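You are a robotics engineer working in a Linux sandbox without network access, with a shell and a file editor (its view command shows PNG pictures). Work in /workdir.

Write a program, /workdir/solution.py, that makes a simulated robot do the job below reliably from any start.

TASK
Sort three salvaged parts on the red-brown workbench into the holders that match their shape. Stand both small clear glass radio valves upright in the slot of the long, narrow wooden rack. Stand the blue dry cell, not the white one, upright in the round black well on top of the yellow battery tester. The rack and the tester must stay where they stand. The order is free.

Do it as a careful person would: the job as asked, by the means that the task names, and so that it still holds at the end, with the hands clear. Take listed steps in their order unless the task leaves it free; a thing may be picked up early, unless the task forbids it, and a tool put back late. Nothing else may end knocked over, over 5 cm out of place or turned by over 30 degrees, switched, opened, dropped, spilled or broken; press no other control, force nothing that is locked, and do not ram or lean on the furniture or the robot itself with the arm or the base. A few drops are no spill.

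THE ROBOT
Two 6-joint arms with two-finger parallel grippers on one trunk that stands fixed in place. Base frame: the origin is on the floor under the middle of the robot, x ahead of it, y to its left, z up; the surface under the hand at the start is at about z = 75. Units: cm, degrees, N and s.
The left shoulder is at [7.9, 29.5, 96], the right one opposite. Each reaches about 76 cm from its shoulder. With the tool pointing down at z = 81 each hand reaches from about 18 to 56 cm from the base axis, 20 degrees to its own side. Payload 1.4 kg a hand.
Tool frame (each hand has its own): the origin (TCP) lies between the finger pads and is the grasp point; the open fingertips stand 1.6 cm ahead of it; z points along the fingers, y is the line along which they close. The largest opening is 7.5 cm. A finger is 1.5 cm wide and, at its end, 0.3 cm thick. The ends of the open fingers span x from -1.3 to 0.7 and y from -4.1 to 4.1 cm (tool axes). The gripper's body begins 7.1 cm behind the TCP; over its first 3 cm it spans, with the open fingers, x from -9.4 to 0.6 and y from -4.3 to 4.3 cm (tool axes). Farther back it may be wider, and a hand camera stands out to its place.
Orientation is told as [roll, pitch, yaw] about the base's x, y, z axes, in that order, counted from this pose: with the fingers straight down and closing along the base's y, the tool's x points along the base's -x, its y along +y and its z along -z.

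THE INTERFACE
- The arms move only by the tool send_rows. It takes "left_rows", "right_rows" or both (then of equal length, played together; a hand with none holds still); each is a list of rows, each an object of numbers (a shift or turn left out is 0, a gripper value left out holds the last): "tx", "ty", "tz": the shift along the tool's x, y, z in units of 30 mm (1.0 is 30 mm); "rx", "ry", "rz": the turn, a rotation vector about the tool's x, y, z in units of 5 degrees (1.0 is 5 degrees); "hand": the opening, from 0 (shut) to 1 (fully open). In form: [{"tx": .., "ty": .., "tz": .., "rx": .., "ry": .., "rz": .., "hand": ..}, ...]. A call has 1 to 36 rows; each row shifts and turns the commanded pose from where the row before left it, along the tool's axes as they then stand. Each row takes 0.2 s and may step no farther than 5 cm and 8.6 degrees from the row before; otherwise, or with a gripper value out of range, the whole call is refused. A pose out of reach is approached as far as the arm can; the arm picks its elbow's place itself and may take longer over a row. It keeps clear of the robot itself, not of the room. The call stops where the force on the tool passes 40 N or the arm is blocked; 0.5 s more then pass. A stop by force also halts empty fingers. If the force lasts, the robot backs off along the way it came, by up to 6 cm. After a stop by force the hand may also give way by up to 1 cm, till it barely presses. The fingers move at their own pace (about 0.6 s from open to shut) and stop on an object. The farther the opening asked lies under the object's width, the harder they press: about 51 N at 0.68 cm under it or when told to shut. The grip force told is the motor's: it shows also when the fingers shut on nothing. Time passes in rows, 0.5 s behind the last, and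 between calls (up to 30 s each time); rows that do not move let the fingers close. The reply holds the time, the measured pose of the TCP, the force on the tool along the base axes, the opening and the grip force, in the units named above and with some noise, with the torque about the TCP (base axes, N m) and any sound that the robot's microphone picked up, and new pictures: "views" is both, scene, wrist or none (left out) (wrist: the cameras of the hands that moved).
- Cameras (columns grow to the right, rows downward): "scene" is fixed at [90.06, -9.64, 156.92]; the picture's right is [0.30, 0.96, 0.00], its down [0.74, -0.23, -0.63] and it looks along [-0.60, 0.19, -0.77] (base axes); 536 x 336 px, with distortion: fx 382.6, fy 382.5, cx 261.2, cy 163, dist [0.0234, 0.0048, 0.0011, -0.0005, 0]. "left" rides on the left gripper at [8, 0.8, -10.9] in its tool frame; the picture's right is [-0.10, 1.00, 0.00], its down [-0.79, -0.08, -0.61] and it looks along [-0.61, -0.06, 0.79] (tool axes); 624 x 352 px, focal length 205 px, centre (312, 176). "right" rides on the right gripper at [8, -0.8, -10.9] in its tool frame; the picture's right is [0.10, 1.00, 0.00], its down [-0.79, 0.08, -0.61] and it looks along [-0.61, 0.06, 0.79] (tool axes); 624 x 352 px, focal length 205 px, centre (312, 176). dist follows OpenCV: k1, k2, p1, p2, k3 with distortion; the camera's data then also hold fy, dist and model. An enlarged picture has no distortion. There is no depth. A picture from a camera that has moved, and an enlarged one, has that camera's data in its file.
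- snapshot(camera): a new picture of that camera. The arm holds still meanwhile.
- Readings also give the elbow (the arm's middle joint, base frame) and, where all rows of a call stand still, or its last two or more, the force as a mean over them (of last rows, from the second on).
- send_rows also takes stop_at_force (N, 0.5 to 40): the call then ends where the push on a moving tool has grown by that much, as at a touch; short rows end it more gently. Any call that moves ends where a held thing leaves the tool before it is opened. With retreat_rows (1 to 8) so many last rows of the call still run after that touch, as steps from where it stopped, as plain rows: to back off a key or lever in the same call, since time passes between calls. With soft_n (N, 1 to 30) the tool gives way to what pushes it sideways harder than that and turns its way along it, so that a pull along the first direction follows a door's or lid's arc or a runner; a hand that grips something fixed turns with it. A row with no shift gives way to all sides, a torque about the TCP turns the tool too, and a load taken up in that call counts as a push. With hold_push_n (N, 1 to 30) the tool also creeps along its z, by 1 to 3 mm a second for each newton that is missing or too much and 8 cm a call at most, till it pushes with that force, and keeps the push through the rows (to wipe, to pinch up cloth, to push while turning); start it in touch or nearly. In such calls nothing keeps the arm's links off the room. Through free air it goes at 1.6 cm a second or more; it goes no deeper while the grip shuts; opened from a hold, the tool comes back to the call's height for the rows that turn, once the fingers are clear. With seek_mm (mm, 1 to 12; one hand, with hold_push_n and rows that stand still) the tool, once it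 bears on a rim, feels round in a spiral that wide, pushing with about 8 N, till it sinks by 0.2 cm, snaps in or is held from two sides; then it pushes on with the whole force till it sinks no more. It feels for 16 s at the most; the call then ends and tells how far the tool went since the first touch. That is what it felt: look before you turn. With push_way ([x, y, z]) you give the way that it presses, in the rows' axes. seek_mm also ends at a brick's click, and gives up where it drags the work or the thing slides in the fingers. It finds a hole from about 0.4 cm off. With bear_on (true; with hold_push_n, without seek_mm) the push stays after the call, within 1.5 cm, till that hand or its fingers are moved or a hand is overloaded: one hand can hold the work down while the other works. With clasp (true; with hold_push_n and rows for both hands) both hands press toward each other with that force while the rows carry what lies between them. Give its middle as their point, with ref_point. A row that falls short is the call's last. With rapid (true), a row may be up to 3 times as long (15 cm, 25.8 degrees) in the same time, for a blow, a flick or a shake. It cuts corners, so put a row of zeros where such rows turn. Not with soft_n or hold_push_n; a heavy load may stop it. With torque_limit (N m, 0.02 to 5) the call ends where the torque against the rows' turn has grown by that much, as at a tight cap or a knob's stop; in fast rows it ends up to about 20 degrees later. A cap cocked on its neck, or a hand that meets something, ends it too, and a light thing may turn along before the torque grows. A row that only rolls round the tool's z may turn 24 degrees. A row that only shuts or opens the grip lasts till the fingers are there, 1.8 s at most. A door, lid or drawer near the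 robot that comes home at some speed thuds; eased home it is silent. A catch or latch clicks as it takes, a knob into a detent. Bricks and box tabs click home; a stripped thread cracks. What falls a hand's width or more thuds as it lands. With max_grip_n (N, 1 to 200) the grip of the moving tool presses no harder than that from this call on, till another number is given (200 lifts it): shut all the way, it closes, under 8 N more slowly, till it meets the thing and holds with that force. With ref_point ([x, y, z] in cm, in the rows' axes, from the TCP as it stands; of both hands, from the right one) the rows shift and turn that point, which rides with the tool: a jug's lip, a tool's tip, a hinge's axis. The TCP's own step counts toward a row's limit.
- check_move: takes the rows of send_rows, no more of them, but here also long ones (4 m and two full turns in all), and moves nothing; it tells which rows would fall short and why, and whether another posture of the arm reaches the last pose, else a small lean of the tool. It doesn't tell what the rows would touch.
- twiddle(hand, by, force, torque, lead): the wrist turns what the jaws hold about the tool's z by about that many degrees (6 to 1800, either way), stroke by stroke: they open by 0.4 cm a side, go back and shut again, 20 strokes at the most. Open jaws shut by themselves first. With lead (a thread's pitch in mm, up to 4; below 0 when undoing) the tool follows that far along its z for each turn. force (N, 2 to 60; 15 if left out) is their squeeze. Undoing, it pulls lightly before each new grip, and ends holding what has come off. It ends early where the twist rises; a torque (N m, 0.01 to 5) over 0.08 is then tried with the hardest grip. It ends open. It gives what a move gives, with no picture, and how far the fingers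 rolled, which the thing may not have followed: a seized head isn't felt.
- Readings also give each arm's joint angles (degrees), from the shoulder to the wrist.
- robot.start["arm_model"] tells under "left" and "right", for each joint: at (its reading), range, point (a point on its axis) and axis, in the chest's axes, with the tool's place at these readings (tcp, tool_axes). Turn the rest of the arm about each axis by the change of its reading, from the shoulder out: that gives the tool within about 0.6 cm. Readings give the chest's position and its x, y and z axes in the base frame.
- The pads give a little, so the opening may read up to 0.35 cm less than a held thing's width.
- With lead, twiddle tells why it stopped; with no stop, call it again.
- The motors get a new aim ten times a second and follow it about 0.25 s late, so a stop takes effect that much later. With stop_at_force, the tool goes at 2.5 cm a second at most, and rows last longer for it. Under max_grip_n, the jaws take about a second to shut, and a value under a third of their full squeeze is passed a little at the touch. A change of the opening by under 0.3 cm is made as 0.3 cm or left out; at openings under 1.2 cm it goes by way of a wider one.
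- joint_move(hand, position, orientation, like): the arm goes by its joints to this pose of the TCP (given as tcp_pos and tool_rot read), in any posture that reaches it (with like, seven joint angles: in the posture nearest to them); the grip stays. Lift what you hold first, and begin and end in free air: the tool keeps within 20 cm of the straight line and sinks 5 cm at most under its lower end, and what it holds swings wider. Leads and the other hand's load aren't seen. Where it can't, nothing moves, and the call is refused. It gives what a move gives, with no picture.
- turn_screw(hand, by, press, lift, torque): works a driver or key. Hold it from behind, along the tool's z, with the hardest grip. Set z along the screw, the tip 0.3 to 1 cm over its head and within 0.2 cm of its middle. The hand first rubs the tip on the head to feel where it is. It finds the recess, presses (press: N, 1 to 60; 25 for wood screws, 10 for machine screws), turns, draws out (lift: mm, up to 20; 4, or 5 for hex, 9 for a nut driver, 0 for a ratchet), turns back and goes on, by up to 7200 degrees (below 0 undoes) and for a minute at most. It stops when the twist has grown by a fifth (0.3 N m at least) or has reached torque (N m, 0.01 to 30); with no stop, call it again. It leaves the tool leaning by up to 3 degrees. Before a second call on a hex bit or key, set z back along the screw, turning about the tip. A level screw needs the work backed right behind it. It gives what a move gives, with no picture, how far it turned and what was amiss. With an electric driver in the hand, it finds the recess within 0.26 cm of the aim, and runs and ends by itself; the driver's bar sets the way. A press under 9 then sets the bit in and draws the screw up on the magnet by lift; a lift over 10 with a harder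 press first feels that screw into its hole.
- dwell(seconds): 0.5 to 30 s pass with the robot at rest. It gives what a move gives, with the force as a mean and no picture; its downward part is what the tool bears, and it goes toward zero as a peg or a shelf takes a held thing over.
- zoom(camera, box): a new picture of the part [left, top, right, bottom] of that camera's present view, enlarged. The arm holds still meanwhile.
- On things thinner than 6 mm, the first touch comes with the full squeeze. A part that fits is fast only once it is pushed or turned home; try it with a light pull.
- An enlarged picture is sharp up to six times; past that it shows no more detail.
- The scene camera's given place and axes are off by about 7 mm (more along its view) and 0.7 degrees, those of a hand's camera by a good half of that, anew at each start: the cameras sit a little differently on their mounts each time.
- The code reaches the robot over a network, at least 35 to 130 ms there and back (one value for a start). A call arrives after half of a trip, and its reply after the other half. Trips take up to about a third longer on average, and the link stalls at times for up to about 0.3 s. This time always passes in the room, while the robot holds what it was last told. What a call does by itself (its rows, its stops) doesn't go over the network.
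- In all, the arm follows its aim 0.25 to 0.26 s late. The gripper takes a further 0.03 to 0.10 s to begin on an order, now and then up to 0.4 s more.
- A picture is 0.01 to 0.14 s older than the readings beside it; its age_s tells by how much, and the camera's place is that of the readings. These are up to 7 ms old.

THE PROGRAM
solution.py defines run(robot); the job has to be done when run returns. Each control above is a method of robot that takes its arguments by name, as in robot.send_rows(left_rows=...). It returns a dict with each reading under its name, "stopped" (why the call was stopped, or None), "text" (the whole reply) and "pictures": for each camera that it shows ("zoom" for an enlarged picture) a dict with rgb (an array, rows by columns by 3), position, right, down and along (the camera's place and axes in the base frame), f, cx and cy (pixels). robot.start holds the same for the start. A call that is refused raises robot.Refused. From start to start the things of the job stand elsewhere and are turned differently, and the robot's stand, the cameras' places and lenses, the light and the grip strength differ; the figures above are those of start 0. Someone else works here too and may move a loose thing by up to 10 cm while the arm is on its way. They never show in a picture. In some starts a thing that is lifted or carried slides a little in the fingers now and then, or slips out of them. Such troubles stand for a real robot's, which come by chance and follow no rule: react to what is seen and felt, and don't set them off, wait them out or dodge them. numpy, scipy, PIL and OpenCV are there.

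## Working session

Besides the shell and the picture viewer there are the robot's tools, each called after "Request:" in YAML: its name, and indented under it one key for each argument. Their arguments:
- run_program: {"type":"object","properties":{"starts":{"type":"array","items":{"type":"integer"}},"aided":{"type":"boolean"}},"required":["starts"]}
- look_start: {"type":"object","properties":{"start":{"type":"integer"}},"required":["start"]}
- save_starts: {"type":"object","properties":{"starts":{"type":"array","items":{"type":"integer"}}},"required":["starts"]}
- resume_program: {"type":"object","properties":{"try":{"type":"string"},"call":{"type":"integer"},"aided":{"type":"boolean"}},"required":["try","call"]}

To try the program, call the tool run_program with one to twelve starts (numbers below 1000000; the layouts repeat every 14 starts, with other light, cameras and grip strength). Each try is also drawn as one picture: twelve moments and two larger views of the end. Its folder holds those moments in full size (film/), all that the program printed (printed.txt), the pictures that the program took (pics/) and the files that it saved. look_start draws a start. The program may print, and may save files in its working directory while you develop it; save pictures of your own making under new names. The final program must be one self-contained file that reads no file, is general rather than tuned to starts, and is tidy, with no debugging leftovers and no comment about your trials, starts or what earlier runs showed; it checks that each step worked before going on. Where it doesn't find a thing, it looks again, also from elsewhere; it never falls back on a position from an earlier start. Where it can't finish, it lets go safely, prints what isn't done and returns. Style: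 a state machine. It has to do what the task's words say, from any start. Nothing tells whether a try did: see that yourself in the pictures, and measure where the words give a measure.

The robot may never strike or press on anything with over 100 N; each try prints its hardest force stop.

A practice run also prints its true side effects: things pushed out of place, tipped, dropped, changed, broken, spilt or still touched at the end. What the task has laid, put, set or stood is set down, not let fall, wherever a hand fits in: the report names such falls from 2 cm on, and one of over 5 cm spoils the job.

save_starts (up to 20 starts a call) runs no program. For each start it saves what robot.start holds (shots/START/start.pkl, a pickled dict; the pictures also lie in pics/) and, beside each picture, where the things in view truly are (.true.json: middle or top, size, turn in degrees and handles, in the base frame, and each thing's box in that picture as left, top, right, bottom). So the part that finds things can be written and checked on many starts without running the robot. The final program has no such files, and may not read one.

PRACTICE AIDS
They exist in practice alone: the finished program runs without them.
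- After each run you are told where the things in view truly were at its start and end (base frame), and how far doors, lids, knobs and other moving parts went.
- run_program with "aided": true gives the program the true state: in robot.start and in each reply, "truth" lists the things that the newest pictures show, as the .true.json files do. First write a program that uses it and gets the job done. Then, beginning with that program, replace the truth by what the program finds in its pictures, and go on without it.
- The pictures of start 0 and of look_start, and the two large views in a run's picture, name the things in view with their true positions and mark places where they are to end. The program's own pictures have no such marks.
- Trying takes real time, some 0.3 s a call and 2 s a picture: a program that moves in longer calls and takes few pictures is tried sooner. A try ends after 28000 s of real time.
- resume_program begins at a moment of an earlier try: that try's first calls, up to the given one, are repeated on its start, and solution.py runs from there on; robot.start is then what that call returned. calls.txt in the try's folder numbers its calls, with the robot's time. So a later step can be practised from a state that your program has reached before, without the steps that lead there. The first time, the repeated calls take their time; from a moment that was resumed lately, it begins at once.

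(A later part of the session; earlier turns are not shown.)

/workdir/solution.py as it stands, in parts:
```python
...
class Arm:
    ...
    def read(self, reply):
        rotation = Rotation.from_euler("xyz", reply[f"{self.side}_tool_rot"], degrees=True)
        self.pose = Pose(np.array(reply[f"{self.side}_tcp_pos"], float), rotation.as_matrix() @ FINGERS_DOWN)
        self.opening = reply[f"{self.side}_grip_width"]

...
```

```bash
cd /workdir; wc -l solution.py; python3 -c "import ast;ast.parse(open('solution.py').read())"; sed -n 1,400p solution.py
```

```text
1358 solution.py
"""Stand two radio valves in their rack and the blue dry cell in the tester's well.

Lengths are in cm and angles in degrees. Things are found by matching the outlines of
simple solid models to enlarged pictures. The arms are too soft to be placed by their
readings alone, so each grasp and each insertion is steered by what the hand camera sees.
"""
from dataclasses import dataclass, field
from enum import Enum, auto
from itertools import product

import cv2
import numpy as np
from scipy.spatial.transform import Rotation

UP = np.array([0.0, 0.0, 1.0])
BENCH_Z = 75.0


def norm(v, **kwargs):
    return np.linalg.norm(v, axis=-1, **kwargs)


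def unit(v):
    return v / np.maximum(norm(v, keepdims=True), 1e-9)


def turn(vector):
    """The rotation matrix of a rotation vector."""
    return cv2.Rodrigues(np.radians(np.asarray(vector, float)))[0]


def turn_vector(matrix):
    return Rotation.from_matrix(matrix).as_rotvec(degrees=True)


def grid(*axes):
    return np.stack(np.meshgrid(*axes, indexing="ij"), -1).reshape(-1, len(axes)).astype(float)


def span(reach, step):
    count = int(round(reach / step))
    return np.arange(-count, count + 1) * step


@dataclass
class Pose:
    p: np.ndarray
    R: np.ndarray = field(default_factory=lambda: np.eye(3))

    def __call__(self, points):
        return np.asarray(points, float) @ self.R.T + self.p

    def __matmul__(self, other):
        return Pose(self(other.p), self.R @ other.R)

    def inverse(self):
        return Pose(-self.R.T @ self.p, self.R.T)

    def shifted(self, shift):
        return Pose(self.p + shift, self.R)

    @property
    def axis(self):
        return self.R[:, 2]


# ---------------------------------------------------------------- models of the things

class Shape:
    """A model whose outline, seen from `eye`, is rows of point, tangent and weight.
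    It is matched to the picture's `tone`; if `signed`, that is higher inside the outline."""

    signed = False
    grain = 0.1

    def tone(self, rgb):
        return rgb

    def outline(self, eye, spacing):
        return np.vstack(list(self.strokes(eye, spacing)))

    @staticmethod
    def line(a, b, weight, spacing):
        a, b = np.array(a, float), np.array(b, float)
        count = max(1, round(norm(b - a) / spacing))
        t = (np.arange(count)[:, None] + 0.5) / count
        return np.c_[a + t * (b - a), np.tile(unit(b - a), (count, 1)), np.full(count, weight)]

    @staticmethod
    def arc(r, z, middle, half, weight, spacing):
        count = max(1, round(2 * half * r / spacing))
        a = middle + half * ((2 * np.arange(count) + 1) / count - 1)
        c, s, one = np.cos(a), np.sin(a), np.ones(count)
        return np.c_[r * c, r * s, z * one, -s, c, 0 * one, weight * one]


class Lathe(Shape):
    """Solids of revolution. A profile runs from foot to top; each of its rows holds a
    radius, a height, the weight of the rim there and that of the wall above the rim."""

    def __init__(self, *profiles):
        self.profiles = profiles

    def strokes(self, eye, spacing):
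        distance, bearing = np.hypot(eye[0], eye[1]), np.arctan2(eye[1], eye[0])
        for profile in self.profiles:
            below = 0.0
            for (r, z, rim, wall), (r1, z1, *_) in zip(profile, profile[1:]):
                cosine = (r + (r1 - r) * (eye[2] - z) / max(z1 - z, 1e-6)) / max(distance, 1e-6)
                half = np.arccos(np.clip(cosine, -1, 1))
                if rim and max(half, below) > 0:
                    yield self.arc(r, z, bearing, max(half, below), rim, spacing)
                if wall and 0 < half < np.pi:
                    for a in (bearing - half, bearing + half):
                        c, s = np.cos(a), np.sin(a)
                        yield self.line((r * c, r * s, z), (r1 * c, r1 * s, z1), wall, spacing)
                below = half


class Sunk(Shape):
    """What shows of a model that stands `depth` deep in a holder."""

    def __init__(self, shape, depth):
        self.shape, self.depth = shape, depth

    def strokes(self, eye, spacing):
        return (rows[rows[:, 2] > self.depth] for rows in self.shape.strokes(eye, spacing))


class Block(Shape):
    """A wooden box with rounded edges, of which only the silhouette is used."""

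    signed = True
    grain = 0.25

    def __init__(self, size, rounding):
        self.half, self.rounding = np.array(size) / 2, rounding

    def tone(self, rgb):
        """Higher on tan wood than on the red-brown top, in shade as in glare."""
        r, g, b = np.moveaxis(rgb, -1, 0)
        return (150 * np.minimum((g - b - 0.37 * (r - b)) / (r + 25), 0.12))[..., None]

    def strokes(self, eye, spacing):
        centre, core, axes = self.half[2] * UP, self.half - self.rounding, np.eye(3)
        for i, first, second in product(range(3), (-1, 1), (-1, 1)):
            j, k = (i + 1) % 3, (i + 2) % 3
            middle = centre + first * core[j] * axes[j] + second * core[k] * axes[k]
            if ((eye - middle)[j] * first > 0) != ((eye - middle)[k] * second > 0):
                out = unit(np.cross(axes[i], eye - middle))
                sense = np.sign(out @ (middle - centre))
                middle, arm = middle + sense * self.rounding * out, sense * core[i] * axes[i]
                yield self.line(middle - arm, middle + arm, 1.0 if i == 0 else 2.5, spacing)


class Fingers(Shape):
    """The silhouettes of both fingers' ends in the tool frame, at a given opening."""

    RIDGE = np.array([(0.7, 0.93, -2.0), (0.7, 0.55, -0.17), (0.7, 0.24, 1.55),
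                      (0.62, 0, 1.57), (-0.55, 0, 1.57), (-3.26, 0, -2.0)])
    WEIGHTS = (1, 1, 4, 1, 1)

    def __init__(self, opening):
        self.opening = opening

    def strokes(self, eye, spacing):
        for side in (-1, 1):
            points = (self.RIDGE + [0, self.opening / 2, 0]) * [1, side, 1]
            for a, b, weight in zip(points, points[1:], self.WEIGHTS):
                yield self.line(a, b, weight, spacing)


VALVE_SHAPE = Lathe(  # base, glass, plate and getter
    [(0.997, 0.0, 1.5, 1.5), (0.997, 0.77, 1.0, 0), (0, 0.77)],
    [(1.063, 0.91, 0, 0.8), (1.063, 4.5)],
    [(0.644, 1.62, 0, 0.6), (0.644, 3.64)],
    [(0.885, 4.36, 1.0, 0.5), (0.603, 5.01, 0.7, 0), (0, 5.01)])
CELL_SHAPE = Lathe(  # can, top and nub
    [(0.707, 0.1, 1.5, 1.0), (0.707, 4.84, 1.0, 0), (0.626, 4.91)],
    [(0.626, 4.91, 1.0, 0), (0, 4.91)],
    [(0.222, 4.91, 2.0, 2.0), (0.222, 5.07, 2.0, 0), (0, 5.07)])
WELL_SHAPE = Lathe([(1.382, 0.0, 1.0, 1.0), (1.382, 1.614, 1.0, 0), (0.878, 1.614, 1.0, 0), (0, 1.614)])
RACK_SHAPE = Block((19.0, 4.05, 1.89), 0.25)


# ---------------------------------------------------------------- matching models to pictures

BLOCK = 4.0


def sample(image, uv):
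    uv = uv.astype(np.float32)
    return cv2.remap(image, uv[..., 0], uv[..., 1], cv2.INTER_LINEAR, borderMode=cv2.BORDER_REPLICATE)


def cache_per_view(method):
    def cached(view, *key):
        if (method, key) not in view.cache:
            view.cache[method, key] = method(view, *key)
        return view.cache[method, key]
    return cached


@dataclass
class Match:
    pose: Pose
    score: float


class View:
    """One undistorted picture with the pose of its camera."""

    def __init__(self, picture):
        axes = np.array([picture[key] for key in ("right", "down", "along")], float).T
        self.camera = Pose(np.array(picture["position"], float), Rotation.from_matrix(axes).as_matrix())
        self.f, self.centre = picture["f"], np.array([picture["cx"], picture["cy"]]) - 0.5
        self.rgb = picture["rgb"].astype(np.float32)
        self.size = np.array(self.rgb.shape[1::-1])
        self.hidden = np.zeros(self.rgb.shape[:2], np.uint8)
        self.share = 0.6  # how much of an outline has to show for a full score
        self.cache = {}

    def project(self, points):
        local = (points - self.camera.p) @ self.camera.R
        return self.centre + self.f * local[..., :2] / np.maximum(local[..., 2:], 1.0)

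    def inside(self, uv, margin=2):
        return np.all((uv > margin) & (uv < self.size - 1 - margin), -1)

    def scale(self, point):
        """Pixels per cm at a point."""
        return self.f / max((point - self.camera.p) @ self.camera.axis, 1.0)

    def colours(self, points):
        """The red, green and blue values seen at points in space."""
        return sample(self.rgb, self.project(points)[None])[0].T

    def hide(self, points):
        """Leave what these points enclose out of later fits."""
        cv2.fillConvexPoly(self.hidden, cv2.convexHull(self.project(points).round().astype(np.int32)), 1)

    def trace(self, shape, pose, spacing):
        """A model's outline as points in space, pixels, normals in the picture and weights."""
        rows = shape.outline(pose.inverse()(self.camera.p), spacing)
        points = pose(rows[:, :3])
        uv = self.project(points)
        along = self.project(points + 0.01 * rows[:, 3:6] @ pose.R.T) - uv
        weight = rows[:, 6] * np.minimum(norm(along) / (0.01 * self.scale(pose.p)), 1.0)
        return points, uv, unit(along)[:, ::-1] * [1, -1], weight

    @cache_per_view
    def toned(self, shape, blur):
        return shape.tone(cv2.GaussianBlur(self.rgb, (0, 0), blur))

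    def edge_peaks(self, shape, uv, normal, reach):
        """Along each normal: where the colour steps lie, and how clear they are (0 to 1)."""
        t = np.arange(-reach - 2, reach + 3)
        across = uv[:, None] + t[:, None] * normal[:, None]
        along = (normal[:, ::-1] * [1, -1])[:, None]
        image = self.toned(shape, 0.8)
        left, middle, right = (np.atleast_3d(sample(image, across + k * along)) for k in (-1.5, 0, 1.5))
        profile = (left + middle + right) / 3
        step = profile[:, 2:] - profile[:, :-2]
        step = np.maximum(step[..., 0], 0) if shape.signed else norm(step)
        before, here, after = step[:, :-2], step[:, 1:-1], step[:, 2:]
        offset = t[2:-2] + 0.5 * (before - after) / np.minimum(before - 2 * here + after, -1e-3)
        floor = 4 + 0.06 * profile[:, 2:-2].max(-1)
        sideways = norm(right - left)[:, 2:-2]
        clarity = here ** 2 / (here ** 2 + floor ** 2 + sideways ** 2)
        return offset, clarity * ((here > before) & (here >= after))

    def fit(self, shape, pose, shift_sd, tilt_sd, capture=0.15):
        """Refine a pose till the model's outline lies on the picture's edges. The standard
        deviations say how far the pose may stray from the given one."""
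        stiffness = np.diag(np.r_[np.broadcast_to(shift_sd, 3), np.broadcast_to(tilt_sd, 3)] ** -2.0)
        scale, start, score = self.scale(pose.p), pose, 0.0
        noise = 0.5 + 0.012 * scale
        for width in np.geomspace(max(capture * scale, 1.3 * noise), 1.3 * noise, 5):
            points, uv, normal, weight = self.trace(shape, pose, 1.3 * shape.grain)
            total = weight.sum()
            weight = weight * self.inside(uv) * (sample(self.hidden, uv[None])[0] == 0)
            if weight.sum() < 0.4 * self.share * total:
                return Match(start, 0.0)
            offset, clarity = self.edge_peaks(shape, uv, normal, int(3 * width) + 1)
            arms = points - pose.p
            moves = [np.broadcast_to(e, arms.shape) for e in np.eye(3)]
            moves += [np.cross(np.radians(e), arms) for e in np.eye(3)]
            slope = np.stack([np.sum((self.project(points + 0.01 * m) - uv) * normal, -1) for m in moves], -1) / 0.01
            strayed, change = np.r_[pose.p - start.p, turn_vector(pose.R @ start.R.T)], np.zeros(6)
            for _ in range(4):
                pull = clarity * np.exp(-0.5 * ((offset - (slope @ change)[:, None]) / width) ** 2)
                best = np.arange(len(uv)), pull.argmax(1)
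                w = weight * pull[best] * 25 / (total * noise ** 2)
                change = np.linalg.solve((slope.T * w) @ slope + stiffness,
                                         (slope.T * w) @ offset[best] - stiffness @ strayed)
            pose = Pose(pose.p + change[:3], turn(change[3:]) @ pose.R)
            score = weight @ pull[best] / max(weight.sum(), self.share * total)
        return Match(pose, float(score))

    @cache_per_view
    def edge_field(self, shape, blur):
        """Edge normals that fade where edges are faint; of doubled angle unless signed."""
        image = self.toned(shape, blur)
        image = image / 80 if shape.signed else np.log(image + 30)
        gx, gy = (np.atleast_3d(cv2.Sobel(image, cv2.CV_32F, *d)) * (blur / 8) for d in ((1, 0), (0, 1)))
        xx, yy, xy = (gx * gx).sum(2), (gy * gy).sum(2), (gx * gy).sum(2)
        power = (xx + yy + 0.07 ** 2)[..., None]
        return np.dstack([gx, gy]) / np.sqrt(power) if shape.signed else np.dstack([xx - yy, 2 * xy]) / power

    def sweep(self, shape, pose, shifts, step):
        """How well the outline lies on edges for each shift of the pose, shifts `step` apart."""
        edges = self.edge_field(shape, max(0.8, round(step * self.scale(pose.p)) / 2))
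        points, _, normal, weight = self.trace(shape, pose, 3 * step)
        if not shape.signed:
            normal = np.c_[normal[:, 0] ** 2 - normal[:, 1] ** 2, 2 * normal[:, 0] * normal[:, 1]]
        wanted = (normal * weight[:, None] / weight.sum()).astype(np.float32).ravel()
        local = ((points - self.camera.p) @ self.camera.R).astype(np.float32)
        scores = []
        for chunk in np.array_split((shifts @ self.camera.R).astype(np.float32), len(shifts) // 8000 + 1):
            x, y, z = (chunk[:, k, None] + local[:, k] for k in range(3))
            z = np.float32(self.f) / np.maximum(z, 1)
            u, v = x * z + float(self.centre[0]), y * z + float(self.centre[1])
            scores.append(cv2.remap(edges, u, v, cv2.INTER_LINEAR).reshape(len(chunk), -1) @ wanted)
        return np.concatenate(scores)

    def seek(self, shape, pose, reach, turns=((0, 0, 0),), shift_sd=3.0, tilt_sd=3.0):
        """Find a model within `reach` of a pose in all directions, trying each of the turns."""
        step, (points, uv, *_) = shape.grain, self.trace(shape, pose, 0.5)
        ray = unit(points.mean(0) - self.camera.p)
        across = unit(np.cross(ray, self.camera.R[:, 1]))
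        depth_step = step * self.f / norm(uv.std(0)) / 1.7
        depths = span(reach, depth_step / 1.5)
        shifts = grid(depths, span(reach, step), span(reach, step))
        shifts = shifts @ np.array([ray, across, np.cross(across, ray)])
        starts = []
        for vector in turns:
            turned = Pose(pose.p, turn(vector) @ pose.R)
            scores = self.sweep(shape, turned, shifts, step).reshape(len(depths), -1)
            best = shifts.reshape(len(depths), -1, 3)[np.arange(len(depths)), scores.argmax(1)]
            starts += [Match(turned.shifted(shift), score) for shift, score in zip(best, scores.max(1))]
        starts = sorted(starts, key=lambda m: -m.score)[:7]
        fits = [self.fit(shape, start.pose, shift_sd, tilt_sd, 1.5 * step) for start in starts]
        return max(fits, key=lambda m: m.score)

    def scan(self, shape, places, turns, count):
        """The best matches of a model among places on one level, given as blocks' centres."""
        step = 1.5 * shape.grain
        shifts = np.pad(grid(span(BLOCK / 2, step), span(BLOCK / 2, step)), ((0, 0), (0, 1)))
        starts = []
        for place, R in product(places[self.inside(self.project(places), -10)], turns):
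            scores = self.sweep(shape, Pose(place, R), shifts, step)
            starts.append(Match(Pose(place + shifts[scores.argmax()], R), scores.max()))
        return self.distinct(sorted(starts, key=lambda m: -m.score)[:4 * count], 1.0)[:count]

    def distinct(self, matches, distance):
        """The matches, best first, without those that show within `distance` of a better one."""
        kept = []
        for match in sorted(matches, key=lambda m: -m.score):
            uv, least = self.project(match.pose.p), distance * self.scale(match.pose.p)
            if all(norm(uv - self.project(other.pose.p)) > least for other in kept):
                kept.append(match)
        return kept


def stitch(pictures):
    """Join enlarged pictures of one camera into one."""
    f = min(p["f"] for p in pictures)
    corners = [(np.array([(0, 0), p["rgb"].shape[1::-1]]) - (p["cx"], p["cy"])) * f / p["f"] for p in pictures]
    low, high = np.min(corners, (0, 1)), np.max(corners, (0, 1))
    canvas = np.zeros((*np.ceil(high - low).astype(int)[::-1], 3), np.uint8)
    for picture, corner in zip(pictures, corners):
        k = f / picture["f"]
        warp = np.c_[k * np.eye(2), corner[0] - low + (k - 1) / 2]
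        cv2.warpAffine(picture["rgb"], warp, canvas.shape[1::-1], canvas, borderMode=cv2.BORDER_TRANSPARENT)
    return dict(pictures[0], rgb=canvas, f=f, cx=-low[0], cy=-low[1])


class Camera:
    """Takes enlarged pictures; `wide` stands for the camera's whole present view."""

    def __init__(self, robot, name):
        self.robot, self.name = robot, name
        self.wide = View(robot.start["pictures"][name])

    def enlarge(self, middle, power):
        size = self.wide.size / power
        low = np.clip(middle - size / 2, 0, self.wide.size - size)
        box = [int(v) for v in (*low, *(low + size))]
        return self.robot.zoom(camera=self.name, box=box)["pictures"]["zoom"]

    def look(self, points, limit=6.0):
        """A view that just holds the points, enlarged `limit` times at the most."""
        uv = np.clip(self.wide.project(points), 0, self.wide.size)
        power = np.clip(min(self.wide.size / (np.ptp(uv, axis=0) + 6)), 1.05, limit)
        return View(self.enlarge((uv.min(0) + uv.max(0)) / 2, power))

    def overview(self, places):
        """An enlarged view of all those parts of the picture in which places lie."""
        uv = self.wide.project(places)
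        tiles = np.unique((3 * uv[self.wide.inside(uv)] / self.wide.size).astype(int), axis=0)
```

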